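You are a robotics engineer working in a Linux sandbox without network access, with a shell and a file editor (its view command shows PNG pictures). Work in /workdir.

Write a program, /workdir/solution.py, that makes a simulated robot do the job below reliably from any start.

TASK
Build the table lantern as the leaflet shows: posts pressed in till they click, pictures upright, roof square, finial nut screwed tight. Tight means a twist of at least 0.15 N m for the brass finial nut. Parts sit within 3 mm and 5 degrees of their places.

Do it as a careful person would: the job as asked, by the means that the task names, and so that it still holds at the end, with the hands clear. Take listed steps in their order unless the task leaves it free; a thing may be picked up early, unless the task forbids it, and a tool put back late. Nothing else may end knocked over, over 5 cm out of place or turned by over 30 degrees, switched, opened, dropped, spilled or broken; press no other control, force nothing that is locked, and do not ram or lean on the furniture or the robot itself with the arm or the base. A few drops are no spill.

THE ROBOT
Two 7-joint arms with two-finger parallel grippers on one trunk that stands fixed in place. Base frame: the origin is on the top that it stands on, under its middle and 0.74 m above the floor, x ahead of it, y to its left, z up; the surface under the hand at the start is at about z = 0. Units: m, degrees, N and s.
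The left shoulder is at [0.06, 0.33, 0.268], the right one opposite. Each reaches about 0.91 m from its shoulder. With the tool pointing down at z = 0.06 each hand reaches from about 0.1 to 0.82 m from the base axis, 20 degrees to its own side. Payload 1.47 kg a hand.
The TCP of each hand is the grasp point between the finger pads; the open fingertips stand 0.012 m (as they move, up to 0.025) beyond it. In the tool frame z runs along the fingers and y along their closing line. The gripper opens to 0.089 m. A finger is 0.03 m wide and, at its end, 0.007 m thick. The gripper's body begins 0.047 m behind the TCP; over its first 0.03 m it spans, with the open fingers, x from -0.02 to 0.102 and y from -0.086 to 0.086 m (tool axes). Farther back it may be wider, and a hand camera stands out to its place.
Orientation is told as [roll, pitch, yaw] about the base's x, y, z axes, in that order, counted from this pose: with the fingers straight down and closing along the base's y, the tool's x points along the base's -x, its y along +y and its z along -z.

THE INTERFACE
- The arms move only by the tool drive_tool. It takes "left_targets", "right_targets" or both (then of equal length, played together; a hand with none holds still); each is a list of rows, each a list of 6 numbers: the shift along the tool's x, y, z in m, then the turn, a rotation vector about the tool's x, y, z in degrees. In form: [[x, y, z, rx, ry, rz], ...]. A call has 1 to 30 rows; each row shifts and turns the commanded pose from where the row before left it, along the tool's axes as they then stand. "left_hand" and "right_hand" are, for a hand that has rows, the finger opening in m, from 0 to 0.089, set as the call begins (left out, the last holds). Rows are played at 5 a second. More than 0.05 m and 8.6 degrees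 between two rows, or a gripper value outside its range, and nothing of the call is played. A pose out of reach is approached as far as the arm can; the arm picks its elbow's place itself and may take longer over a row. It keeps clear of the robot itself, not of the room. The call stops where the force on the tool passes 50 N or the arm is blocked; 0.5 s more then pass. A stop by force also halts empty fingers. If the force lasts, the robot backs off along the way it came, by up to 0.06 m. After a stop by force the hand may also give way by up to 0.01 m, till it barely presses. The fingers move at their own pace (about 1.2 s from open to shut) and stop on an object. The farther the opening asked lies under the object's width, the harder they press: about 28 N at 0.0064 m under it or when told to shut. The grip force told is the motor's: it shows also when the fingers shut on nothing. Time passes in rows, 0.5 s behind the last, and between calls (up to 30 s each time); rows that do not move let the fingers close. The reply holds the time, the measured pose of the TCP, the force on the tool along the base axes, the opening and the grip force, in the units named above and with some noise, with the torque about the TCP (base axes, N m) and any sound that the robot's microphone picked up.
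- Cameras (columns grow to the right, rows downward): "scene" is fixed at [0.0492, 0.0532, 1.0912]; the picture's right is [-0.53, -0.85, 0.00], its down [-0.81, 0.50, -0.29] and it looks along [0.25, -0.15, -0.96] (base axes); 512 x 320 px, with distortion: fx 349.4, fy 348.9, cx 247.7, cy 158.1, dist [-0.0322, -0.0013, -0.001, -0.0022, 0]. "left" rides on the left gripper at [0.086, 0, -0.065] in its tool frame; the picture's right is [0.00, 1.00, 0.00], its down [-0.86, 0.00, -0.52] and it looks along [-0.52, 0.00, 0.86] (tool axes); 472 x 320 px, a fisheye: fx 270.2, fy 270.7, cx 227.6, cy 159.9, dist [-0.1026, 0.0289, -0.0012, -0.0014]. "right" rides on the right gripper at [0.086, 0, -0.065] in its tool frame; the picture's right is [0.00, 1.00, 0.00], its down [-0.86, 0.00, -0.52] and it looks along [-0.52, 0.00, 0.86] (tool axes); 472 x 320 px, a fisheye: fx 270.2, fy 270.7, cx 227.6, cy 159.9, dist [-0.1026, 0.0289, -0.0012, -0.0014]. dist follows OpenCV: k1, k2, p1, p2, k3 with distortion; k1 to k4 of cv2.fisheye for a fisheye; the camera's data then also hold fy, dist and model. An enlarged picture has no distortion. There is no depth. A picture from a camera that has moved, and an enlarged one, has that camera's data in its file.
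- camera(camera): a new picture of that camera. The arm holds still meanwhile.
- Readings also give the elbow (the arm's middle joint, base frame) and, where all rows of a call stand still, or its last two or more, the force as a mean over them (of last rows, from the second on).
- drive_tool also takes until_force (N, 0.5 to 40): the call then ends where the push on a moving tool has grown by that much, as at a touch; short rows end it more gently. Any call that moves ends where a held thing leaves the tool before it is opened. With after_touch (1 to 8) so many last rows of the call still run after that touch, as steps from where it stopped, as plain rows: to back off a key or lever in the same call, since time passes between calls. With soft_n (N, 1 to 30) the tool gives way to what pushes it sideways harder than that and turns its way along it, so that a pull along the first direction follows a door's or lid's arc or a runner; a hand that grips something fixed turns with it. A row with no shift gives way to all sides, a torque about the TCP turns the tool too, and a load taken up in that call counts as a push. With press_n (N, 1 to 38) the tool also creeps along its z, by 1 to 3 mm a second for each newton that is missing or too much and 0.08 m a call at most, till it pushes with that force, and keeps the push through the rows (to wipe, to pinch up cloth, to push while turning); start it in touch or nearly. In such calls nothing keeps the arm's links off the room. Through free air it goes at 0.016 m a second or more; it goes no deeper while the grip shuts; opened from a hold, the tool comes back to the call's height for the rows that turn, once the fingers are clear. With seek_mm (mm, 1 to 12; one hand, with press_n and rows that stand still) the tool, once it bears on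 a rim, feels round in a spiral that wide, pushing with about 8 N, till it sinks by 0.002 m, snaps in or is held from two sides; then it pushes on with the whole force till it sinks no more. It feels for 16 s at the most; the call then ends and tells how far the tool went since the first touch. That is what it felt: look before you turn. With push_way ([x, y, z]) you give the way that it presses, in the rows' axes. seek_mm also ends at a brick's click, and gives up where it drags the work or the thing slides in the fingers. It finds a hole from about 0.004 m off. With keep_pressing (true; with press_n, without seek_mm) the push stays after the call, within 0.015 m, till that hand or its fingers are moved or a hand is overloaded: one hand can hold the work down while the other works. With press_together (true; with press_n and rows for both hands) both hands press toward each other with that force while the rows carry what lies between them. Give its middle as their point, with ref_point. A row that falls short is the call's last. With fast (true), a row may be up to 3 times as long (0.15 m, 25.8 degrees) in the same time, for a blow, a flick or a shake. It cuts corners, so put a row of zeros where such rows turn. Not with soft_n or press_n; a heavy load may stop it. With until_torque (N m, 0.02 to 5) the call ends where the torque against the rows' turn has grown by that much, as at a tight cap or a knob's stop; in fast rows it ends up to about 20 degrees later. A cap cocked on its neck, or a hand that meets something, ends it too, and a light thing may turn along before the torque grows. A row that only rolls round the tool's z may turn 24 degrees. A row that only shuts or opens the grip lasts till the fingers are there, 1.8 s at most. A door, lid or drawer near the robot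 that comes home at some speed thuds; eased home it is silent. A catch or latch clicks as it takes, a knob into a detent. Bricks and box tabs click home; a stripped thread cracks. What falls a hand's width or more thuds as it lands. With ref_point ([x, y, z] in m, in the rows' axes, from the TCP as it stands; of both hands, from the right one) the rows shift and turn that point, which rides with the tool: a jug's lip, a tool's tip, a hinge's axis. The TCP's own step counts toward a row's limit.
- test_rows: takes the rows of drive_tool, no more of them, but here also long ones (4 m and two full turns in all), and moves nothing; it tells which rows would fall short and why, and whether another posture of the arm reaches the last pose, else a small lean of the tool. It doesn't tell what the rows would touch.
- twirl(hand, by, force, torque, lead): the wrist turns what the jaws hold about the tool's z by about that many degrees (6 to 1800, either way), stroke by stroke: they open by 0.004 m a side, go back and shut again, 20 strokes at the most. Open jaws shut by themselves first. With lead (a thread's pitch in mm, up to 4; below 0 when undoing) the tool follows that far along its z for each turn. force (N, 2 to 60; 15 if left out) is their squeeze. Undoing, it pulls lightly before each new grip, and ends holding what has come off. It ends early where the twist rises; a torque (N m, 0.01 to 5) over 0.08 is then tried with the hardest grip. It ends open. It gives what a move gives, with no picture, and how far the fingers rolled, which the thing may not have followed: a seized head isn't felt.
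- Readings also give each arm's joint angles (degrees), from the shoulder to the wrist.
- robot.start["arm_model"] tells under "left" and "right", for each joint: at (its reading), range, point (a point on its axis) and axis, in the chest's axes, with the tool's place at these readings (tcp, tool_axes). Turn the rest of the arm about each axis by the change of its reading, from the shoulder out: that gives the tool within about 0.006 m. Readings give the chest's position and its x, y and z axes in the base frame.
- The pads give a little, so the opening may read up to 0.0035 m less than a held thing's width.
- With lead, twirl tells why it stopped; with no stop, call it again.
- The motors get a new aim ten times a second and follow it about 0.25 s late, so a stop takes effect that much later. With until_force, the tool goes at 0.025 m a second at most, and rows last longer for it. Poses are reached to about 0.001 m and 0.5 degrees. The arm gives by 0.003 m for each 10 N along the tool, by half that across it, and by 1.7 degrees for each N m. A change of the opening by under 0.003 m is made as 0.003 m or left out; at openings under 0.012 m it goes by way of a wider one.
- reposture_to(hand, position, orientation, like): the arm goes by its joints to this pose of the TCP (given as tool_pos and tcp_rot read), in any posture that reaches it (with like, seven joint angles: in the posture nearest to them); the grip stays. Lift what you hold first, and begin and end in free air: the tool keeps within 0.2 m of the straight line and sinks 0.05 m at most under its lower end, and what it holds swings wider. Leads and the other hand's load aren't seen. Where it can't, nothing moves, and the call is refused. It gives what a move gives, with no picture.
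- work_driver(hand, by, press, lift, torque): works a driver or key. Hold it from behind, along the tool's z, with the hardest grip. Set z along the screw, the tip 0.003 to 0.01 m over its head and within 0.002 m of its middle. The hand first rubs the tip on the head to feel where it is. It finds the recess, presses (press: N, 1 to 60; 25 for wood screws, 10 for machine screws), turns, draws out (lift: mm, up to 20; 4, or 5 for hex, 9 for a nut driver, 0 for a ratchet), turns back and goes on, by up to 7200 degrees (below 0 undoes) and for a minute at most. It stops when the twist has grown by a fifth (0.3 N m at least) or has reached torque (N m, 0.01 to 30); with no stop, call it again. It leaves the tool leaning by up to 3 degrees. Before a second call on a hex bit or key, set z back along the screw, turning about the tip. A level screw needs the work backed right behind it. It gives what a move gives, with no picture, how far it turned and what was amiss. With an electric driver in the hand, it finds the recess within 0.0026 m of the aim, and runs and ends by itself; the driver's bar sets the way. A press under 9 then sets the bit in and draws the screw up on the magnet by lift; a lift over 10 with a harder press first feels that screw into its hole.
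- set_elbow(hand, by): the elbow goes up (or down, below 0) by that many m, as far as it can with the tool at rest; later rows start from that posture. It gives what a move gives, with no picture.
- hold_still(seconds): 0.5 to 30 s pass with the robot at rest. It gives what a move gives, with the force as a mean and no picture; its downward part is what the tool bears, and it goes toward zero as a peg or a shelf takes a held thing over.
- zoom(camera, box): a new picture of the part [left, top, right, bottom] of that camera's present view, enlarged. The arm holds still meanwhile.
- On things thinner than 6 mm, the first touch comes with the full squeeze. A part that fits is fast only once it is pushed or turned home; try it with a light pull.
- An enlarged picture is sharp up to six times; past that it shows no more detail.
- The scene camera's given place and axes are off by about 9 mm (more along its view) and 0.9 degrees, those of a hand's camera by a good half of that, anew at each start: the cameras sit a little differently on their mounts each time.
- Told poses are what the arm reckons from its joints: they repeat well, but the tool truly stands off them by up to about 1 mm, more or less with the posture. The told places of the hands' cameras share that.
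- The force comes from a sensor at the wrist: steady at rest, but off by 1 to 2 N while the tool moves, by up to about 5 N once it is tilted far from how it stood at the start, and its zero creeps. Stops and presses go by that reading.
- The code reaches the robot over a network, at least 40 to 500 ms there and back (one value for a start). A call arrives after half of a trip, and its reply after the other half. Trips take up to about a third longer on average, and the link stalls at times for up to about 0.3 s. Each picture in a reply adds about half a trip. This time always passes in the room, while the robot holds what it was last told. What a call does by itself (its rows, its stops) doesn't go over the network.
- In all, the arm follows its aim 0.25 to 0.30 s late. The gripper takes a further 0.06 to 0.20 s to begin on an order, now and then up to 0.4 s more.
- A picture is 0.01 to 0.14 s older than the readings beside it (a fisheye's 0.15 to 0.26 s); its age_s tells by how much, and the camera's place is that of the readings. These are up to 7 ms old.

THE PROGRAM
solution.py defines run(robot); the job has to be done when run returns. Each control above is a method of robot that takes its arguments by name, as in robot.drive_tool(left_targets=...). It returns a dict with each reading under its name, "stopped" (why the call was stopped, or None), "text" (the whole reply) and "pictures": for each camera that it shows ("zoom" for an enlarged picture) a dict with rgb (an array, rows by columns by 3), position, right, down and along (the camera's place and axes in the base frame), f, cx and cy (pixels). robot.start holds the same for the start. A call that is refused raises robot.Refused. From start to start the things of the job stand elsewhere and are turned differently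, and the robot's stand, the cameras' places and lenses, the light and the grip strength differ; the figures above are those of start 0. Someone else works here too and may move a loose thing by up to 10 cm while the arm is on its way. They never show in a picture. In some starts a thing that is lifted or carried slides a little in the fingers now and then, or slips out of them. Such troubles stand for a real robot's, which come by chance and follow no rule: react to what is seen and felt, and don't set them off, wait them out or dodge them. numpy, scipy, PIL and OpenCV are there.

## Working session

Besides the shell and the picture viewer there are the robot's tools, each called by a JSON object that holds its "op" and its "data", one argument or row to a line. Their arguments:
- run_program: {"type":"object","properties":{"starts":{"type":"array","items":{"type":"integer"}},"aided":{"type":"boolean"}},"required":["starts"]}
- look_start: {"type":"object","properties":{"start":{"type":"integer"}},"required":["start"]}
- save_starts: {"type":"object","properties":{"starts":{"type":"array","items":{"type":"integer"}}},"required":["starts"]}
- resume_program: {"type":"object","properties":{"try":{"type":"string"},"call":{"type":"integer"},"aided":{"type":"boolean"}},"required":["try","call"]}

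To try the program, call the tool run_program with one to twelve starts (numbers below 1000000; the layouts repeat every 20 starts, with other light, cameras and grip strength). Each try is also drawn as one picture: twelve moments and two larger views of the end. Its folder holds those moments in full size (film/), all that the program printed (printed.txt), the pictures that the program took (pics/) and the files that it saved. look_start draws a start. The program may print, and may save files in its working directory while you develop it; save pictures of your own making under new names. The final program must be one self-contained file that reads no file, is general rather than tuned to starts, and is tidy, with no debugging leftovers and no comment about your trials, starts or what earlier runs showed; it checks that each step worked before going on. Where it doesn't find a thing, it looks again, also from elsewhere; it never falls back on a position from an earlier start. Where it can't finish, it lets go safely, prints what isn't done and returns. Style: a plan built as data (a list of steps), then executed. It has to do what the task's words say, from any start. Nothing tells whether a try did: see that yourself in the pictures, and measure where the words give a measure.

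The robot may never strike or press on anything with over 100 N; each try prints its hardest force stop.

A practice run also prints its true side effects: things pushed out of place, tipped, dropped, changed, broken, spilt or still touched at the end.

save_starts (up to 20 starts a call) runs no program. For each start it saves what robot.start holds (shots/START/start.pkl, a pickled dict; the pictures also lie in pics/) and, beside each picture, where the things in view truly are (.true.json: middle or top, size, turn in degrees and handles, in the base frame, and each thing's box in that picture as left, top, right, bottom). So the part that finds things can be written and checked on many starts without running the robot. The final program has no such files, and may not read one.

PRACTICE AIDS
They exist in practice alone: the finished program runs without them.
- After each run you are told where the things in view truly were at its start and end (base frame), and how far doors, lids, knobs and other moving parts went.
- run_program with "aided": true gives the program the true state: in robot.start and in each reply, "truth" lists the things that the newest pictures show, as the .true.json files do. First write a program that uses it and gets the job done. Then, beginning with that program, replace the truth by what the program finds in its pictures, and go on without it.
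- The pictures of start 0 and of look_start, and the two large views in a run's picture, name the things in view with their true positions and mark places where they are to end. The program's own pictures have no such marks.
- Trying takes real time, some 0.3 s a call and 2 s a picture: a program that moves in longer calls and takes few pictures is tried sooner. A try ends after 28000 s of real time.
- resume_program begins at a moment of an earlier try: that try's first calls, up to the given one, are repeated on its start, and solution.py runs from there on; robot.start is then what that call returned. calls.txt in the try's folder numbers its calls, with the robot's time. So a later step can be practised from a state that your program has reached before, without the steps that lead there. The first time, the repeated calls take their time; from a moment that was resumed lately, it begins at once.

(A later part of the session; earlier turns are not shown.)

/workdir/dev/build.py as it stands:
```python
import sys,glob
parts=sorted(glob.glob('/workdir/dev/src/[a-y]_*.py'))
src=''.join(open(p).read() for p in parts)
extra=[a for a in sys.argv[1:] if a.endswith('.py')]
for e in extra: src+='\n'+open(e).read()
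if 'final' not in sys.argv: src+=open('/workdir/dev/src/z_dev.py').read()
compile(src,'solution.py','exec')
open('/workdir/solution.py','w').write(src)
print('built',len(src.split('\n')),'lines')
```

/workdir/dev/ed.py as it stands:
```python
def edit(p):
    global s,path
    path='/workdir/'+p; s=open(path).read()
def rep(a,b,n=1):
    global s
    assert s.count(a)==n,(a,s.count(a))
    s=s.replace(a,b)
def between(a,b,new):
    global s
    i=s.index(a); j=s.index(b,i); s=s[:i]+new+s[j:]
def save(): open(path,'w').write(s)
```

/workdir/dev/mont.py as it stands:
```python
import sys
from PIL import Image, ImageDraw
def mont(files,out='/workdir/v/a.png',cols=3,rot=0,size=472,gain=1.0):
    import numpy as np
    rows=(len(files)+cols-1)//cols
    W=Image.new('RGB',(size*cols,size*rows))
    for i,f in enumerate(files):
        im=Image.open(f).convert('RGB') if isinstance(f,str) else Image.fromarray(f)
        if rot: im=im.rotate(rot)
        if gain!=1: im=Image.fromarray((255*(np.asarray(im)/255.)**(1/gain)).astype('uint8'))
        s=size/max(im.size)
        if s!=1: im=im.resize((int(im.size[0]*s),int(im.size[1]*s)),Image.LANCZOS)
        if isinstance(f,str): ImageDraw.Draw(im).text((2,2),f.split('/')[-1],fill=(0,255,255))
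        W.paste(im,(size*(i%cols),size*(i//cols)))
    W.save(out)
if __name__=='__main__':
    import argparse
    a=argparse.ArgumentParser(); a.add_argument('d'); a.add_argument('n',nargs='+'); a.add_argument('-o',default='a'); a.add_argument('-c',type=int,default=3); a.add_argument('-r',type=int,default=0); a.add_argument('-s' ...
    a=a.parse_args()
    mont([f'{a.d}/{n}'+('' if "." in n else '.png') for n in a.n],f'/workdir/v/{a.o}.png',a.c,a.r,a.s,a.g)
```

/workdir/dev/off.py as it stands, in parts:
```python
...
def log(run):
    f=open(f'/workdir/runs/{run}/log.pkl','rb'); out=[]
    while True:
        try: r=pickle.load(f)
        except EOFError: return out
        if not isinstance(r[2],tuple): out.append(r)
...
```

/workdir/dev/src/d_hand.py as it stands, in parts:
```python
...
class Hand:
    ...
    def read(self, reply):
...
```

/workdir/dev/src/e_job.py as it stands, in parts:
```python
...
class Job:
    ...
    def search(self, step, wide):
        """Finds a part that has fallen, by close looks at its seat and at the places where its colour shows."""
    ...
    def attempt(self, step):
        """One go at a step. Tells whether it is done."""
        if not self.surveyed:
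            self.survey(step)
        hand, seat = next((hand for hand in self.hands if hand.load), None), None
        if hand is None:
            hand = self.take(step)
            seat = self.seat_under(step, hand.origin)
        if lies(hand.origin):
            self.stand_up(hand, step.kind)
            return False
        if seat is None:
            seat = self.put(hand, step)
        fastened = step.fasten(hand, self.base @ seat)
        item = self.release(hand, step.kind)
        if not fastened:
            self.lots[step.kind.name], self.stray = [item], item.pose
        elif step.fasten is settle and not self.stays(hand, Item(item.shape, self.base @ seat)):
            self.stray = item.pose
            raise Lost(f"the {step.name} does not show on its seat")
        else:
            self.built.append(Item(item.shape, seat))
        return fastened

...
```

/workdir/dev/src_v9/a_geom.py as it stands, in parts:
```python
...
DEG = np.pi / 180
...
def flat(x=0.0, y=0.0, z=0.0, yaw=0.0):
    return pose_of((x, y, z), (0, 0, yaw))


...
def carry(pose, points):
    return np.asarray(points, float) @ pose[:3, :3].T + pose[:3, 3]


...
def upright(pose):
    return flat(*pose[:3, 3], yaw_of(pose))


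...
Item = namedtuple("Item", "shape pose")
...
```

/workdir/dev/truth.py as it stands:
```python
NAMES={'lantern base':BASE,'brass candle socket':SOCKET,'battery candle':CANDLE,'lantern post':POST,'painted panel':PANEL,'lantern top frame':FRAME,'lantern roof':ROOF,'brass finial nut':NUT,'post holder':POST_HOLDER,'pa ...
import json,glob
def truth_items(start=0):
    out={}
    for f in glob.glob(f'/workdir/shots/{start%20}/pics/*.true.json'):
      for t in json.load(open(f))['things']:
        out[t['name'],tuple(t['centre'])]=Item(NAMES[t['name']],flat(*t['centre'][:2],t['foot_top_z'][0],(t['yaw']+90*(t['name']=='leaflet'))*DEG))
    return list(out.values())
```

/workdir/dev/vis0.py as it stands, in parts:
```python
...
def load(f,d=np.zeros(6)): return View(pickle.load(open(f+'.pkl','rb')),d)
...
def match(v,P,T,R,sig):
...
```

```bash
cd /workdir; python3 - <<'EOF'
exec(open('/workdir/dev/ed.py').read())
edit('dev/src/e_job.py')
rep("self.lots[step.kind.name], self.stray = [item], item.pose","self.lots[step.kind.name], self.stray = [Item(item.shape, upright(item.pose))], item.pose")
save()
EOF
cat > dev/margins.py <<'EOF'
import glob,re,sys,numpy as np
from collections import defaultdict
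D=defaultdict(list)
for pat in sys.argv[1:]:
  for f in sorted(glob.glob(f'/workdir/runs/{pat}/dev.txt')):
    run=f.split('/')[-2].replace('_start','_'); t=open(f).read()
    for blk in t.split('STEP ')[1:]:
        name=blk.split('\n')[0][:4]; L=blk.split('\n'); phase='take'; touches=[]
        for i,l in enumerate(L):
            if m:=re.match(r'    find (\S+) (\d+) (\S+)',l): D['find '+m[1][-4:]+m[2]].append((float(m[3]),run))
            if 'hand=0.0 ' in l: phase='held'; D['open '+name].append((float(re.search(r' o=(\S+)',l)[1]),run))
            elif re.search(r'_hand=0\.0\d',l) and phase=='held':
                phase='gone'
                if touches: D['lastgap '+name].append((touches[-1],run)); D['touches '+name].append((len(touches),run)); touches=[]
            if l.startswith('=== state r'): phase='take' if phase=='gone' else phase
            if m:=re.match(r'    touch \[\S+ \S+ (\S+)',l): touches.append(float(m[1]))
            if m:=re.match(r'    fit (\d+) (\S+) .*d=\[([^\]]*)\].*score (\S+) n (\d+)',l):
                if m[2]=='BASE' and phase=='take': continue
                k=('lantern' if m[2].startswith('BASE') else {'take':'measure','held':'load','gone':'stays'}[phase])+' '+name
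                D[k].append((float(m[4]),run))
                if k.startswith('lantern'): D['shift '+name].append((round(float(np.hypot(*np.array(m[3].split(),float)[:2])),1),run))
for k in sorted(D):
    v=sorted(D[k]); a=np.array([x for x,_ in v])
    if k.startswith('load'): continue
    print(f'{k:14s} n{len(v):4d} med {np.median(a):6.2f} low',*[f'{x}@{r}' for x,r in v[:4]],*(['| high']+[f'{x}@{r}' for x,r in v[-3:]] if k[:4] in('last','touc','open','shif') else []))
EOF
python3 dev/margins.py '029_*' '032_*' '033_*' '036_*'
```

```text
find ANEL5     n  42 med   1.54 low 1.3@029_61 1.33@032_80 1.35@029_62 1.37@036_260
find BASE1     n  41 med   1.45 low 1.13@029_62 1.2@036_272 1.21@032_74 1.23@029_69
find CKET1     n  40 med   1.50 low 1.27@033_209 1.28@029_69 1.29@029_95 1.34@032_51
find FLET1     n  48 med   1.67 low 1.46@036_275 1.47@033_202 1.47@036_272 1.5@032_92
find FRAM1     n   2 med   1.56 low 1.54@036_277 1.58@032_74
find LDER1     n  12 med   0.91 low 0.71@029_65 0.8@036_260 0.84@032_74 0.85@032_74
find NDLE1     n  42 med   1.79 low 1.56@036_263 1.57@029_63 1.62@033_205 1.64@029_65
find NUT1      n  47 med   1.74 low 1.41@029_66 1.51@032_74 1.55@033_202 1.58@029_62
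find PANE1     n   3 med   1.58 low 1.56@029_65 1.58@032_74 1.64@033_216
find POST5     n  42 med   1.38 low 1.19@032_88 1.21@036_268 1.25@033_205 1.27@033_200
find RAME1     n  44 med   1.79 low 1.63@036_268 1.64@029_95 1.65@032_88 1.7@033_202
find ROOF1     n  50 med   1.69 low 0.59@036_275 0.63@036_275 0.69@036_275 0.69@036_275
find SOCK1     n   1 med   1.67 low 1.67@033_200
lantern cand   n  32 med   0.90 low 0.72@036_263 0.73@036_260 0.78@029_63 0.78@033_200
lantern fini   n  33 med   0.87 low 0.16@036_275 0.71@033_202 0.78@032_84 0.79@032_93
lantern pane   n 128 med   0.84 low 0.66@029_67 0.7@033_219 0.7@036_263 0.72@029_66
lantern post   n 129 med   0.81 low 0.6@033_200 0.62@036_263 0.63@033_217 0.63@036_261
lantern roof   n  32 med   0.90 low 0.69@036_269 0.78@036_261 0.81@032_88 0.83@029_63
lantern sock   n  32 med   0.96 low 0.71@033_200 0.84@029_67 0.87@029_62 0.9@029_61
lantern top    n  32 med   0.81 low 0.74@033_202 0.75@029_69 0.75@032_51 0.75@032_93
lastgap cand   n  32 med  -0.05 low -2.1@033_200 -0.8@033_202 -0.8@036_275 -0.4@032_74 | high 0.4@032_88 0.4@032_92 0.6@036_272
lastgap fini   n  32 med   6.50 low 5.4@033_205 5.9@032_74 6.0@032_93 6.1@033_200 | high 6.8@032_92 6.9@036_260 7.3@033_202
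lastgap pane   n 128 med   0.20 low -2.0@036_268 -0.9@036_275 -0.6@032_84 -0.6@033_202 | high 1.0@033_218 1.1@032_84 1.6@036_261
lastgap post   n 128 med  -1.85 low -28.4@029_95 -16.7@029_95 -16.0@029_69 -15.7@033_209 | high 0.8@029_67 0.9@032_84 1.0@033_202
lastgap roof   n  32 med   0.40 low -0.6@036_275 -0.3@029_95 -0.2@029_65 -0.2@036_277 | high 0.6@036_260 0.6@036_272 0.7@029_63
lastgap sock   n  32 med   0.70 low -0.9@033_200 -0.7@036_261 -0.3@029_69 -0.2@036_275 | high 1.1@033_202 1.5@032_51 1.5@036_263
lastgap top    n  32 med   0.30 low -0.4@033_217 -0.4@036_275 -0.4@036_277 -0.3@033_202 | high 0.6@036_263 0.7@029_62 1.3@033_209
measure cand   n  33 med   0.77 low 0.41@033_200 0.53@033_200 0.64@032_51 0.64@032_80
measure fini   n  32 med   0.94 low 0.79@033_202 0.8@032_80 0.81@029_62 0.82@033_217
measure pane   n 128 med   0.94 low 0.79@032_84 0.79@033_216 0.79@036_261 0.82@033_218
measure post   n 128 med   0.81 low 0.59@033_200 0.63@033_200 0.64@036_263 0.67@033_200
measure roof   n  32 med   0.93 low 0.78@032_92 0.8@032_80 0.83@036_269 0.84@032_88
measure sock   n  40 med   0.81 low 0.39@032_92 0.52@036_272 0.54@032_92 0.64@033_205
measure top    n  34 med   0.94 low 0.88@032_93 0.89@029_66 0.89@033_209 0.91@029_61
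open cand      n  32 med  36.70 low 36.3@032_80 36.3@033_200 36.3@033_209 36.3@036_272 | high 36.9@033_205 36.9@033_216 36.9@033_217
open fini      n  41 med  25.60 low 25.1@033_200 25.2@029_62 25.2@029_63 25.2@036_263 | high 26.0@033_200 26.0@033_217 26.0@036_260
open pane      n 128 med   3.60 low 3.4@033_205 3.4@033_205 3.4@033_205 3.4@033_205 | high 3.7@033_217 3.7@033_217 3.7@033_217
open post      n 128 med  18.00 low 17.8@036_275 17.8@036_275 17.8@036_275 17.8@036_275 | high 18.2@029_95 18.4@029_62 18.4@029_62
open roof      n  34 med  30.00 low 29.9@029_62 29.9@032_80 29.9@033_202 29.9@033_219 | high 30.1@036_275 30.1@036_277 30.1@036_277
open sock      n  38 med  45.50 low 0.0@029_95 0.0@032_93 0.0@033_200 0.0@033_209 | high 46.1@029_62 46.1@032_93 46.1@036_268
open top       n  35 med   6.00 low 0.0@029_65 0.0@033_216 5.9@029_65 5.9@029_69 | high 6.1@033_205 6.1@036_263 6.1@036_268
shift cand     n  32 med   0.70 low 0.1@029_61 0.1@029_95 0.1@032_74 0.1@032_80 | high 1.4@036_269 2.0@033_209 2.0@036_263
shift fini     n  33 med   1.30 low 0.1@032_51 0.2@033_219 0.3@029_61 0.4@032_80 | high 2.6@036_272 3.1@033_202 7.1@036_275
shift pane     n 128 med   0.70 low 0.0@033_205 0.1@029_61 0.1@029_65 0.1@029_65 | high 1.8@032_74 1.9@033_202 3.0@033_209
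shift post     n 129 med   0.80 low 0.0@029_67 0.1@029_95 0.1@032_50 0.1@032_74 | high 1.9@032_84 1.9@033_216 2.2@029_69
shift roof     n  32 med   0.80 low 0.2@033_216 0.2@036_261 0.4@029_61 0.4@029_63 | high 1.7@036_277 2.1@029_67 2.1@029_69
shift sock     n  32 med   0.80 low 0.1@032_84 0.1@036_275 0.2@029_61 0.2@032_50 | high 1.5@033_202 1.8@029_63 2.0@036_263
shift top      n  32 med   0.80 low 0.0@033_205 0.1@032_74 0.1@032_80 0.1@036_263 | high 1.7@036_277 2.0@033_219 2.1@029_69
stays cand     n  32 med   0.69 low 0.6@029_67 0.63@029_61 0.63@029_69 0.63@032_92
stays fini     n   9 med   0.77 low 0.45@036_275 0.63@029_67 0.74@036_260 0.75@032_80
stays pane     n 128 med   0.97 low 0.62@033_216 0.71@036_260 0.76@033_218 0.8@033_209
stays roof     n  34 med   0.89 low 0.74@036_272 0.78@032_74 0.8@032_93 0.81@029_66
stays sock     n  33 med   0.76 low 0.5@032_92 0.51@033_202 0.56@032_88 0.58@029_63
stays top      n  33 med   0.95 low 0.9@032_84 0.92@032_80 0.93@029_62 0.93@029_67
touches cand   n  32 med   2.00 low 2@029_61 2@029_62 2@029_63 2@029_65 | high 2@036_272 2@036_275 2@036_277
touches fini   n  32 med   1.00 low 1@029_61 1@029_65 1@029_67 1@029_95 | high 5@029_69 5@032_51 6@029_63
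touches pane   n 128 med   2.00 low 2@029_61 2@029_61 2@029_61 2@029_61 | high 3@036_268 3@036_268 3@036_272
touches post   n 128 med   2.00 low 2@029_61 2@029_61 2@029_61 2@029_62 | high 9@036_263 15@029_66 18@032_51
touches roof   n  32 med   2.00 low 2@029_61 2@029_63 2@029_66 2@029_67 | high 2@036_277 3@029_62 6@029_65
touches sock   n  32 med   2.00 low 2@029_62 2@029_63 2@029_65 2@029_66 | high 2@036_277 3@029_61 3@032_93
touches top    n  32 med   2.00 low 2@029_61 2@029_62 2@029_63 2@029_65 | high 2@036_275 2@036_277 3@036_272
```

```bash
cd /workdir; python3 dev/build.py; grep -h "find.*moved" runs/0[23][2-9]_*/dev.txt | awk '$NF>12 && $NF<130' | awk '{print $2}' | sort | uniq -c
```

```text
built 1644 lines
      3 FRAME
      9 LEAFLET
      2 NUT
      6 PANEL
      5 POST
      2 ROOF
     18 SOCKET
```

{"op": "run_program", "data": {
  "starts": [282,284,285,286,287,290,291,293],
  "aided": true
}}

```text
start 282: the program ran to its end; ended at 756 s after 304 calls; force stops 0; side effects: none; picture: runs/038_start282/film.png
truly, at the start (base frame, m): lantern base middle [0.343, -0.06, 0.015], turned -86.0 degrees; painted panel middle [0.227, -0.251, 0.076], turned -96.0 degrees; painted panel middle [0.271, -0.256, 0.076], turned -96.0 degrees; painted panel middle [0.319, -0.261, 0.076], turned -96.0 degrees; painted panel middle [0.367, -0.266, 0.076], turned -96.0 degrees; brass candle socket middle [0.127, 0.18, 0.017], turned -43.0 degrees; battery candle middle [0.442, -0.193, 0.04], turned -90.0 degrees; lantern top frame middle [0.249, -0.447, 0.036], turned 160.0 degrees; lantern roof middle [0.565, -0.435, 0.022], turned -126.0 degrees; lantern post middle [0.423, 0.258, 0.092], turned -61.0 degrees; lantern post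 middle [0.447, 0.214, 0.092], turned -61.0 degrees; lantern post middle [0.472, 0.171, 0.092], turned -61.0 degrees; lantern post middle [0.497, 0.127, 0.092], turned -61.0 degrees; brass finial nut middle [0.428, 0.378, 0.015], turned -27.0 degrees; post holder middle [0.46, 0.192, 0.011], turned -61.0 degrees; panel holder middle [0.297, -0.258, 0.015], turned -96.0 degrees
truly, at the end (base frame, m): lantern base middle [0.343, -0.06, 0.015], turned -86.0 degrees; painted panel middle [0.34, -0.01, 0.1], turned -176.0 degrees; painted panel middle [0.293, -0.063, 0.1], turned -86.0 degrees; painted panel middle [0.347, -0.109, 0.1], turned -176.0 degrees; painted panel middle [0.394, -0.056, 0.1], turned -86.0 degrees; brass candle socket middle [0.343, -0.06, 0.031], turned -24.0 degrees; battery candle middle [0.344, -0.06, 0.059], turned -71.0 degrees; lantern top frame middle [0.343, -0.06, 0.206], turned -86.0 degrees; lantern roof middle [0.343, -0.059, 0.208], turned -86.0 degrees; lantern post middle [0.29, -0.013, 0.1], turned 94.0 degrees; lantern post middle [0.39, -0.006, 0.1], turned 4.0 degrees; lantern post middle [0.396, -0.106, 0.1], turned -86.0 degrees; lantern post middle [0.297, -0.113, 0.1], turned -86.0 degrees; brass finial nut middle [0.343, -0.06, 0.245], turned -107.0 degrees
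The lantern is built.
cpu 82

start 284: the program ran to its end; ended at 728 s after 305 calls; force stops 0; side effects: none; picture: runs/038_start284/film.png
truly, at the start (base frame, m): lantern base middle [0.221, -0.143, 0.015], turned 86.0 degrees; painted panel middle [0.279, -0.298, 0.076], turned -89.0 degrees; painted panel middle [0.323, -0.297, 0.076], turned -89.0 degrees; painted panel middle [0.371, -0.296, 0.076], turned -89.0 degrees; painted panel middle [0.419, -0.295, 0.076], turned -89.0 degrees; brass candle socket middle [0.407, 0.002, 0.017], turned 75.0 degrees; battery candle middle [0.176, 0.155, 0.04], turned 156.0 degrees; lantern top frame middle [0.329, -0.454, 0.036], turned -64.0 degrees; lantern roof middle [0.586, -0.539, 0.022], turned 150.0 degrees; lantern post middle [0.338, 0.224, 0.092], turned -71.0 degrees; lantern post middle [0.354, 0.177, 0.092], turned -71.0 degrees; lantern post middle [0.371, 0.13, 0.092], turned -71.0 degrees; lantern post middle [0.387, 0.082, 0.092], turned -71.0 degrees; brass finial nut middle [0.478, -0.045, 0.015], turned -167.0 degrees; post holder middle [0.363, 0.153, 0.011], turned -71.0 degrees; panel holder middle [0.349, -0.296, 0.015], turned -89.0 degrees
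truly, at the end (base frame, m): lantern base middle [0.221, -0.143, 0.015], turned 86.0 degrees; painted panel middle [0.271, -0.146, 0.1], turned 86.0 degrees; painted panel middle [0.218, -0.192, 0.1], turned -4.0 degrees; painted panel middle [0.225, -0.092, 0.1], turned -4.0 degrees; painted panel middle [0.171, -0.138, 0.1], turned -94.0 degrees; brass candle socket middle [0.222, -0.143, 0.031], turned 101.0 degrees; battery candle middle [0.222, -0.143, 0.059], turned 152.0 degrees; lantern top frame middle [0.221, -0.143, 0.206], turned 86.0 degrees; lantern roof middle [0.221, -0.143, 0.208], turned -94.0 degrees; lantern post middle [0.267, -0.196, 0.1], turned 86.0 degrees; lantern post middle [0.167, -0.189, 0.1], turned -4.0 degrees; lantern post middle [0.175, -0.089, 0.1], turned -94.0 degrees; lantern post middle [0.274, -0.097, 0.1], turned -94.0 degrees; brass finial nut middle [0.221, -0.143, 0.245], turned -177.0 degrees
The lantern is built.
cpu 84

start 285: the program ran to its end; ended at 758 s after 304 calls; force stops 0; side effects: none; picture: runs/038_start285/film.png
truly, at the start (base frame, m): lantern base middle [0.257, -0.114, 0.015], turned -179.0 degrees; painted panel middle [0.359, -0.289, 0.076], turned -83.0 degrees; painted panel middle [0.403, -0.284, 0.076], turned -83.0 degrees; painted panel middle [0.45, -0.278, 0.076], turned -83.0 degrees; painted panel middle [0.498, -0.272, 0.076], turned -83.0 degrees; brass candle socket middle [0.459, -0.013, 0.017], turned 112.0 degrees; battery candle middle [0.351, 0.303, 0.04], turned 64.0 degrees; lantern top frame middle [0.178, -0.466, 0.036], turned 4.0 degrees; lantern roof middle [0.437, -0.54, 0.022], turned 134.0 degrees; lantern post middle [0.281,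 0.155, 0.092], turned -56.0 degrees; lantern post middle [0.309, 0.114, 0.092], turned -56.0 degrees; lantern post middle [0.337, 0.072, 0.092], turned -56.0 degrees; lantern post middle [0.365, 0.031, 0.092], turned -56.0 degrees; brass finial nut middle [0.452, 0.214, 0.015], turned -115.0 degrees; post holder middle [0.323, 0.093, 0.011], turned -56.0 degrees; panel holder middle [0.428, -0.281, 0.015], turned -83.0 degrees
truly, at the end (base frame, m): lantern base middle [0.257, -0.114, 0.015], turned -180.0 degrees; painted panel middle [0.208, -0.114, 0.1], turned 90.0 degrees; painted panel middle [0.258, -0.163, 0.1], turned 0.0 degrees; painted panel middle [0.257, -0.064, 0.1], turned 0.0 degrees; painted panel middle [0.308, -0.114, 0.1], turned -90.0 degrees; brass candle socket middle [0.257, -0.114, 0.031], turned 113.0 degrees; battery candle middle [0.258, -0.114, 0.059], turned 65.0 degrees; lantern top frame middle [0.257, -0.114, 0.206], turned 91.0 degrees; lantern roof middle [0.258, -0.115, 0.208], turned -179.0 degrees; lantern post middle [0.307, -0.064, 0.1], turned -90.0 degrees; lantern post middle [0.207, -0.064, 0.1], turned -90.0 degrees; lantern post middle [0.307, -0.164, 0.1], turned -180.0 degrees; lantern post middle [0.207, -0.164, 0.1], turned 0.0 degrees; brass finial nut middle [0.257, -0.114, 0.245], turned -177.0 degrees
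The lantern is built.
cpu 84

start 286: the program ran to its end; ended at 787 s after 308 calls; force stops 0; side effects: none; picture: runs/038_start286/film.png
truly, at the start (base frame, m): lantern base middle [0.271, -0.053, 0.015], turned 136.0 degrees; painted panel middle [0.188, -0.253, 0.076], turned -82.0 degrees; painted panel middle [0.232, -0.247, 0.076], turned -82.0 degrees; painted panel middle [0.279, -0.24, 0.076], turned -82.0 degrees; painted panel middle [0.327, -0.233, 0.076], turned -82.0 degrees; brass candle socket middle [0.513, 0.253, 0.017], turned -6.0 degrees; battery candle middle [0.296, 0.092, 0.04], turned 105.0 degrees; lantern top frame middle [0.326, -0.456, 0.036], turned 74.0 degrees; lantern roof middle [0.546, -0.442, 0.022], turned -108.0 degrees; lantern post middle [0.43, 0.245, 0.092], turned -90.0 degrees; lantern post middle [0.43, 0.195, 0.092], turned -90.0 degrees; lantern post middle [0.43, 0.145, 0.092], turned -90.0 degrees; lantern post middle [0.43, 0.095, 0.092], turned -90.0 degrees; brass finial nut middle [0.292, 0.209, 0.015], turned -143.0 degrees; post holder middle [0.43, 0.17, 0.011], turned -90.0 degrees; panel holder middle [0.257, -0.243, 0.015], turned -82.0 degrees
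truly, at the end (base frame, m): lantern base middle [0.271, -0.053, 0.015], turned 136.0 degrees; painted panel middle [0.236, -0.018, 0.1], turned -134.0 degrees; painted panel middle [0.307, -0.017, 0.1], turned -44.0 degrees; painted panel middle [0.237, -0.089, 0.1], turned -44.0 degrees; painted panel middle [0.308, -0.087, 0.1], turned 46.0 degrees; brass candle socket middle [0.272, -0.052, 0.031], turned -99.0 degrees; battery candle middle [0.272, -0.053, 0.059], turned 91.0 degrees; lantern top frame middle [0.271, -0.053, 0.206], turned 137.0 degrees; lantern roof middle [0.272, -0.052, 0.208], turned -43.0 degrees; lantern post middle [0.27, 0.018, 0.1], turned -134.0 degrees; lantern post middle [0.201, -0.054, 0.1], turned -134.0 degrees; lantern post middle [0.272, -0.123, 0.1], turned -134.0 degrees; lantern post middle [0.342, -0.052, 0.1], turned -134.0 degrees; brass finial nut middle [0.271, -0.053, 0.245], turned 170.0 degrees
The lantern is built.
cpu 81

start 287: the program ran to its end; ended at 707 s after 307 calls; force stops 0; side effects: none; picture: runs/038_start287/film.png
truly, at the start (base frame, m): lantern base middle [0.19, -0.06, 0.015], turned 54.0 degrees; painted panel middle [0.203, -0.312, 0.076], turned -91.0 degrees; painted panel middle [0.247, -0.313, 0.076], turned -91.0 degrees; painted panel middle [0.295, -0.314, 0.076], turned -91.0 degrees; painted panel middle [0.343, -0.315, 0.076], turned -91.0 degrees; brass candle socket middle [0.136, 0.238, 0.017], turned 9.0 degrees; battery candle middle [0.257, 0.179, 0.04], turned 30.0 degrees; lantern top frame middle [0.206, -0.513, 0.036], turned 28.0 degrees; lantern roof middle [0.419, -0.506, 0.022], turned 34.0 degrees; lantern post middle [0.36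, 0.24, 0.092], turned -101.0 degrees; lantern post middle [0.351, 0.191, 0.092], turned -101.0 degrees; lantern post middle [0.341, 0.142, 0.092], turned -101.0 degrees; lantern post middle [0.332, 0.093, 0.092], turned -101.0 degrees; brass finial nut middle [0.425, -0.006, 0.015], turned -96.0 degrees; post holder middle [0.346, 0.167, 0.011], turned -101.0 degrees; panel holder middle [0.273, -0.313, 0.015], turned -91.0 degrees
truly, at the end (base frame, m): lantern base middle [0.19, -0.06, 0.015], turned 54.0 degrees; painted panel middle [0.161, -0.1, 0.1], turned -36.0 degrees; painted panel middle [0.15, -0.03, 0.1], turned -126.0 degrees; painted panel middle [0.231, -0.09, 0.1], turned -126.0 degrees; painted panel middle [0.219, -0.02, 0.1], turned -36.0 degrees; brass candle socket middle [0.189, -0.061, 0.031], turned 32.0 degrees; battery candle middle [0.19, -0.061, 0.059], turned 8.0 degrees; lantern top frame middle [0.19, -0.06, 0.206], turned 144.0 degrees; lantern roof middle [0.19, -0.06, 0.208], turned 145.0 degrees; lantern post middle [0.179, 0.01, 0.1], turned -126.0 degrees; lantern post middle [0.12, -0.071, 0.1], turned -127.0 degrees; lantern post middle [0.26, -0.05, 0.1], turned -126.0 degrees; lantern post middle [0.2, -0.13, 0.1], turned -126.0 degrees; brass finial nut middle [0.19, -0.06, 0.245], turned -93.0 degrees
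The lantern is built.
cpu 80

start 290: the program ran to its end; ended at 714 s after 295 calls; force stops 0; side effects: none; picture: runs/038_start290/film.png
truly, at the start (base frame, m): lantern base middle [0.301, -0.116, 0.015], turned -89.0 degrees; painted panel middle [0.208, -0.272, 0.076], turned -91.0 degrees; painted panel middle [0.252, -0.273, 0.076], turned -91.0 degrees; painted panel middle [0.3, -0.273, 0.076], turned -91.0 degrees; painted panel middle [0.348, -0.274, 0.076], turned -91.0 degrees; brass candle socket middle [0.467, -0.22, 0.017], turned -175.0 degrees; battery candle middle [0.452, -0.122, 0.04], turned 9.0 degrees; lantern top frame middle [0.157, -0.522, 0.036], turned 76.0 degrees; lantern roof middle [0.456, -0.562, 0.022], turned 116.0 degrees; lantern post middle [0.43, 0.095, 0.092], turned -90.0 degrees; lantern post middle [0.43, 0.045, 0.092], turned -90.0 degrees; lantern post middle [0.43, -0.005, 0.092], turned -90.0 degrees; lantern post middle [0.43, -0.055, 0.092], turned -90.0 degrees; brass finial nut middle [0.288, 0.023, 0.015], turned 47.0 degrees; post holder middle [0.43, 0.02, 0.011], turned -90.0 degrees; panel holder middle [0.278, -0.273, 0.015], turned -91.0 degrees
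truly, at the end (base frame, m): lantern base middle [0.301, -0.116, 0.015], turned -89.0 degrees; painted panel middle [0.303, -0.166, 0.1], turned -179.0 degrees; painted panel middle [0.352, -0.114, 0.1], turned -89.0 degrees; painted panel middle [0.3, -0.065, 0.1], turned 1.0 degrees; painted panel middle [0.252, -0.116, 0.1], turned 91.0 degrees; brass candle socket middle [0.302, -0.116, 0.031], turned -159.0 degrees; battery candle middle [0.302, -0.116, 0.059], turned 24.0 degrees; lantern top frame middle [0.301, -0.116, 0.206], turned -178.0 degrees; lantern roof middle [0.301, -0.115, 0.208], turned -178.0 degrees; lantern post middle [0.352, -0.165, 0.1], turned -89.0 degrees; lantern post middle [0.252, -0.167, 0.1], turned -179.0 degrees; lantern post middle [0.25, -0.067, 0.1], turned -89.0 degrees; lantern post middle [0.35, -0.065, 0.1], turned -89.0 degrees; brass finial nut middle [0.301, -0.116, 0.245], turned 14.0 degrees; red tape gun middle [0.284, 0.784, 0.029], turned 10.0 degrees
The lantern is built.
cpu 84

start 291: the program ran to its end; ended at 721 s after 298 calls; force stops 0; side effects: none; picture: runs/038_start291/film.png
truly, at the start (base frame, m): lantern base middle [0.386, -0.054, 0.015], turned -122.0 degrees; painted panel middle [0.298, -0.233, 0.076], turned -118.0 degrees; painted panel middle [0.337, -0.254, 0.076], turned -118.0 degrees; painted panel middle [0.379, -0.277, 0.076], turned -118.0 degrees; painted panel middle [0.421, -0.3, 0.076], turned -118.0 degrees; brass candle socket middle [0.289, 0.191, 0.017], turned -25.0 degrees; battery candle middle [0.238, 0.104, 0.04], turned -165.0 degrees; lantern top frame middle [0.16, -0.469, 0.036], turned 92.0 degrees; lantern roof middle [0.653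, -0.41, 0.022], turned -107.0 degrees; lantern post middle [0.4, 0.263, 0.092], turned -83.0 degrees; lantern post middle [0.406, 0.214, 0.092], turned -83.0 degrees; lantern post middle [0.412, 0.164, 0.092], turned -83.0 degrees; lantern post middle [0.418, 0.115, 0.092], turned -83.0 degrees; brass finial nut middle [0.167, 0.151, 0.015], turned 1.0 degrees; panel holder middle [0.36, -0.266, 0.015], turned -118.0 degrees; post holder middle [0.409, 0.189, 0.011], turned -83.0 degrees
truly, at the end (base frame, m): lantern base middle [0.386, -0.054, 0.015], turned -122.0 degrees; painted panel middle [0.36, -0.095, 0.1], turned -32.0 degrees; painted panel middle [0.429, -0.081, 0.1], turned -122.0 degrees; painted panel middle [0.413, -0.012, 0.1], turned -32.0 degrees; painted panel middle [0.345, -0.027, 0.1], turned -122.0 degrees; brass candle socket middle [0.387, -0.054, 0.031], turned -58.0 degrees; battery candle middle [0.386, -0.054, 0.059], turned 163.0 degrees; lantern top frame middle [0.386, -0.054, 0.206], turned 148.0 degrees; lantern roof middle [0.387, -0.054, 0.208], turned -32.0 degrees; lantern post middle [0.402, -0.123, 0.1], turned -122.0 degrees; lantern post middle [0.317, -0.069, 0.1], turned -122.0 degrees; lantern post middle [0.371, 0.015, 0.1], turned -122.0 degrees; lantern post middle [0.456, -0.038, 0.1], turned -123.0 degrees; brass finial nut middle [0.386, -0.054, 0.245], turned 1.0 degrees
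The lantern is built.
cpu 82

start 293: the program ran to its end; ended at 731 s after 312 calls; force stops 0; side effects: none; picture: runs/038_start293/film.png
truly, at the start (base frame, m): lantern base middle [0.226, -0.057, 0.015], turned -175.0 degrees; painted panel middle [0.217, -0.273, 0.076], turned -81.0 degrees; painted panel middle [0.26, -0.266, 0.076], turned -81.0 degrees; painted panel middle [0.308, -0.259, 0.076], turned -81.0 degrees; painted panel middle [0.355, -0.252, 0.076], turned -81.0 degrees; brass candle socket middle [0.296, 0.298, 0.017], turned 127.0 degrees; battery candle middle [0.424, -0.066, 0.04], turned -119.0 degrees; lantern top frame middle [0.254, -0.456, 0.036], turned -114.0 degrees; lantern roof middle [0.528, -0.526, 0.022], turned 114.0 degrees; lantern post middle [0.39, 0.182, 0.092], turned -96.0 degrees; lantern post middle [0.385, 0.133, 0.092], turned -96.0 degrees; lantern post middle [0.38, 0.083, 0.092], turned -96.0 degrees; lantern post middle [0.375, 0.033, 0.092], turned -96.0 degrees; brass finial nut middle [0.217, 0.069, 0.015], turned -38.0 degrees; leaflet middle [0.593, -0.154, 0.133], turned -93.0 degrees; post holder middle [0.383, 0.108, 0.011], turned -96.0 degrees
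truly, at the end (base frame, m): lantern base middle [0.227, -0.057, 0.015], turned -175.0 degrees; painted panel middle [0.221, -0.007, 0.1], turned 5.0 degrees; painted panel middle [0.177, -0.061, 0.1], turned -85.0 degrees; painted panel middle [0.276, -0.053, 0.1], turned -85.0 degrees; painted panel middle [0.231, -0.106, 0.1], turned 5.0 degrees; brass candle socket middle [0.227, -0.058, 0.031], turned 73.0 degrees; battery candle middle [0.227, -0.057, 0.059], turned -129.0 degrees; lantern top frame middle [0.227, -0.057, 0.206], turned 6.0 degrees; lantern roof middle [0.227, -0.056, 0.208], turned -174.0 degrees; lantern post middle [0.181, -0.111, 0.1], turned -84.0 degrees; lantern post middle [0.272, -0.002, 0.1], turned -174.0 degrees; lantern post middle [0.172, -0.012, 0.1], turned -174.0 degrees; lantern post middle [0.281, -0.102, 0.1], turned -84.0 degrees; brass finial nut middle [0.227, -0.057, 0.245], turned -66.0 degrees; red tape gun middle [0.234, 0.834, 0.029], turned 10.0 degrees
The lantern is built.
cpu 82
```

```bash
cd /workdir; cat dev/lay.py | head -30; python3 - <<'EOF'
exec(open('/workdir/dev/off.py').read()); exec(open('/workdir/dev/truth.py').read())
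import json
for s in range(20):
    T={}
    for f in glob.glob(f'/workdir/shots/{s}/pics/*.true.json'):
        for t in json.load(open(f))['things']: T.setdefault(t['name'],t)
    g=lambda n: (f"{T[n]['centre'][0]*100:3.0f},{T[n]['centre'][1]*100:3.0f}" if n in T else '   ?   ')
    y=lambda n: f"{T[n]['yaw']:4.0f}" if n in T else '    '
    print(f'{s:2d}','base',g('lantern base'),'pan',g('panel holder'),y('panel holder'),'post',g('post holder'),y('post holder'),'fr',g('lantern top frame'),'roof',g('lantern roof'),'so',g('brass candle socket'),'ca',g('battery candle'),'nut',g('brass finial nut'),'leaf',g('leaflet'),y('leaflet'))
EOF
```

```text
import json,glob,numpy as np
def things(s):
    out={}
    for f in glob.glob(f'/workdir/shots/{s}/pics/*.true.json'):
        for t in json.load(open(f))['things']: out[(t['name'],tuple(t['centre']))]=t
    return list(out.values())
if __name__=='__main__':
  for s in range(20):
    T=things(s); L=np.array([.06,.33]); R=np.array([.06,-.33])
    def d(n,S): 
        v=[np.hypot(*(np.array(t['centre'][:2])-S)) for t in T if t['name']==n]
        return f"{min(v):.2f}-{max(v):.2f}" if len(v)>1 else f"{v[0]:.2f}" if v else '  - '
    b=[t for t in T if t['name']=='lantern base']
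    print(s,'base',b[0]['centre'][:2] if b else None,'L',d('lantern base',L),'R',d('lantern base',R),'| post L',d('lantern post',L),'R',d('lantern post',R),'| pan R',d('painted panel',R),'| fr',d('lantern top frame',R),'roof',d('lantern roof',R),'| so',d('brass candle socket',L),d('brass candle socket',R),'ca',d('battery candle',L),d('battery candle',R),'nut',d('brass finial nut',L),d('brass finial nut',R))
 0 base  31,-12 pan  33,-30  -92 post    ?         fr  19,-49 roof  46,-54 so  50, -4 ca  49, 11 nut  21, 21 leaf  65,-10  -90
 1 base  41,-15 pan  31,-33  -90 post  38, 12 -102 fr  34,-56 roof  55,-51 so  24,-22 ca  50,  2 nut  14, -8 leaf    ?        
 2 base  34, -6 pan  30,-26  -96 post    ?         fr  25,-45 roof  56,-44 so  13, 18 ca  44,-19 nut  43, 38 leaf  65, -5  -90
 3 base  28, -2 pan    ?         post  48, 19 -100 fr  30,-44 roof  60,-38 so  38, 20 ca  30, 34 nut  12, 12 leaf  65,  0  -90
 4 base  22,-14 pan  35,-30  -89 post    ?         fr  33,-45 roof  59,-54 so  41,  0 ca  18, 16 nut  48, -4 leaf  65,-20  -90
 5 base  26,-11 pan  43,-28  -83 post  32,  9  -56 fr  18,-47 roof  44,-54 so  46, -1 ca  35, 30 nut  45, 21 leaf    ?        
 6 base  27, -5 pan    ?         post  43, 17  -90 fr  33,-46 roof  55,-44 so  51, 25 ca  30,  9 nut  29, 21 leaf  62, -6  -93
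 7 base  19, -6 pan    ?         post  35, 17 -101 fr  21,-51 roof  42,-51 so  14, 24 ca  26, 18 nut  42, -1 leaf  65, -9  -89
 8 base  32,-20 pan  32,-40  -88 post  36,  6 -110 fr   7,-48 roof  44,-59 so  12, -5 ca  20,  0 nut  14,-11 leaf    ?        
 9 base  26,-13 pan    ?         post  43,  8  -86 fr  23,-49 roof  56,-55 so  40, 25 ca  41,-12 nut  24,  5 leaf  65,-10  -90
10 base  30,-12 pan  28,-27  -91 post  43,  2  -90 fr  16,-52 roof  46,-56 so  47,-22 ca  45,-12 nut  29,  2 leaf    ?        
11 base  39, -5 pan  36,-27 -118 post  41, 19  -83 fr  16,-47 roof  65,-41 so  29, 19 ca  24, 10 nut  17, 15 leaf    ?        
12 base  27,-19 pan    ?         post  45,  1  -90 fr  11,-56 roof  39,-63 so  10, -1 ca  32, 15 nut  26, -4 leaf  62,-20  -88
13 base  23, -6 pan  29,-26  -81 post  38, 11  -96 fr  25,-46 roof  53,-53 so  30, 30 ca  42, -7 nut  22,  7 leaf    ?        
14 base  45, -0 pan  35,-18 -109 post    ?         fr  21,-39 roof  58,-40 so  28, -4 ca  48, 20 nut  30, 37 leaf  65,  0  -90
15 base  26,-10 pan  28,-27  -74 post  38, 13 -128 fr  24,-46 roof  45,-62 so  21,  6 ca  45,-21 nut  20, 21 leaf    ?        
16 base  33,-14 pan  40,-29  -91 post  36, 17  -65 fr  27,-51 roof  54,-48 so  47, -5 ca  52, 21 nut  49,  3 leaf    ?        
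17 base  24,-24 pan    ?         post  46,  0  -84 fr  12,-48 roof  43,-63 so  29, -8 ca  26,  1 nut  41,-17 leaf  63,-18  -89
18 base  32,-13 pan    ?         post  39, 15  -77 fr  25,-47 roof  53,-56 so  52, 23 ca  22,  0 nut  28, 10 leaf  60,-14  -92
19 base  36,-12 pan    ?         post  42, 15  -92 fr  21,-53 roof  52,-39 so  15, -4 ca  30, 16 nut  33,  9 leaf  61, -4  -85
```

```bash
cd /workdir; cat > dev/t30.py <<'EOF'
exec(open('/workdir/dev/off.py').read()); exec(open('/workdir/dev/truth.py').read())
import re
from scipy.spatial import cKDTree
from collections import defaultdict
def rim(shape,pose):
    p=carry(pose,shape.points)[:,:2]; h=p[ConvexHull(p).vertices]
    return np.vstack([np.linspace(a,b,int(np.hypot(*(a-b))/.003)+2) for a,b in zip(h,np.roll(h,1,0))])
G=defaultdict(list); seen=set()
for f in sorted(glob.glob('/workdir/runs/03[23568]_*/states/s1.pkl')):
    s=int(f.split('start')[1].split('/')[0])%20
    if s in seen: continue
    seen.add(s)
    T={}
    run=f.split('/')[3]
    for n,k,r in log(run)[:40]:
        for t in r.get('truth',[]):
            if t['name'] in NAMES and t['name'] not in('lantern post','painted panel'):
                T.setdefault(t['name'],Item(NAMES[t['name']],flat(*t['centre'][:2],0,(t['yaw']+90*(t['name']=='leaflet'))*DEG)))
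    R={k:rim(*v) for k,v in T.items()}
    for a,b in itertools.combinations(sorted(R),2):
        G[a.split()[-1]+a[:2],b.split()[-1]+b[:2]].append(cKDTree(R[a]).query(R[b])[0].min())
print(len(seen))
for k,v in sorted(G.items(),key=lambda e:min(e[1])):
    if min(v)<.08: print(k,np.round(np.sort(v)[:4]*1e3))
EOF
python3 dev/t30.py
```

```text
20
('basela', 'holderpa') [21. 22. 24. 25.]
('roofla', 'leafletle') [22. 30. 38. 55.]
('leafletle', 'holderpa') [22. 44. 46. 49.]
('leafletle', 'holderpo') [22. 30. 34. 39.]
('framela', 'holderpa') [23. 48. 58. 58.]
('candleba', 'holderpo') [24. 41. 43. 56.]
('basela', 'holderpo') [25. 39. 46. 47.]
('socketbr', 'nutbr') [26. 42. 49. 93.]
('basela', 'leafletle') [27. 37. 44. 60.]
('candleba', 'basela') [29. 48. 49. 58.]
('socketbr', 'holderpo') [30. 34. 42. 45.]
('candleba', 'holderpa') [ 34.  61. 111. 121.]
('socketbr', 'holderpa') [ 34.  37.  70. 173.]
('socketbr', 'leafletle') [36. 54. 67. 69.]
('candleba', 'leafletle') [37. 51. 58. 59.]
('nutbr', 'basela') [39. 51. 52. 76.]
('roofla', 'holderpa') [40. 48. 71. 73.]
('roofla', 'framela') [40. 45. 66. 86.]
('candleba', 'nutbr') [41. 54. 86. 86.]
('socketbr', 'basela') [42. 59. 67. 72.]
('nutbr', 'holderpo') [48. 49. 69. 69.]
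('nutbr', 'leafletle') [ 52.  63. 115. 117.]
('candleba', 'socketbr') [55. 58. 60. 60.]
```

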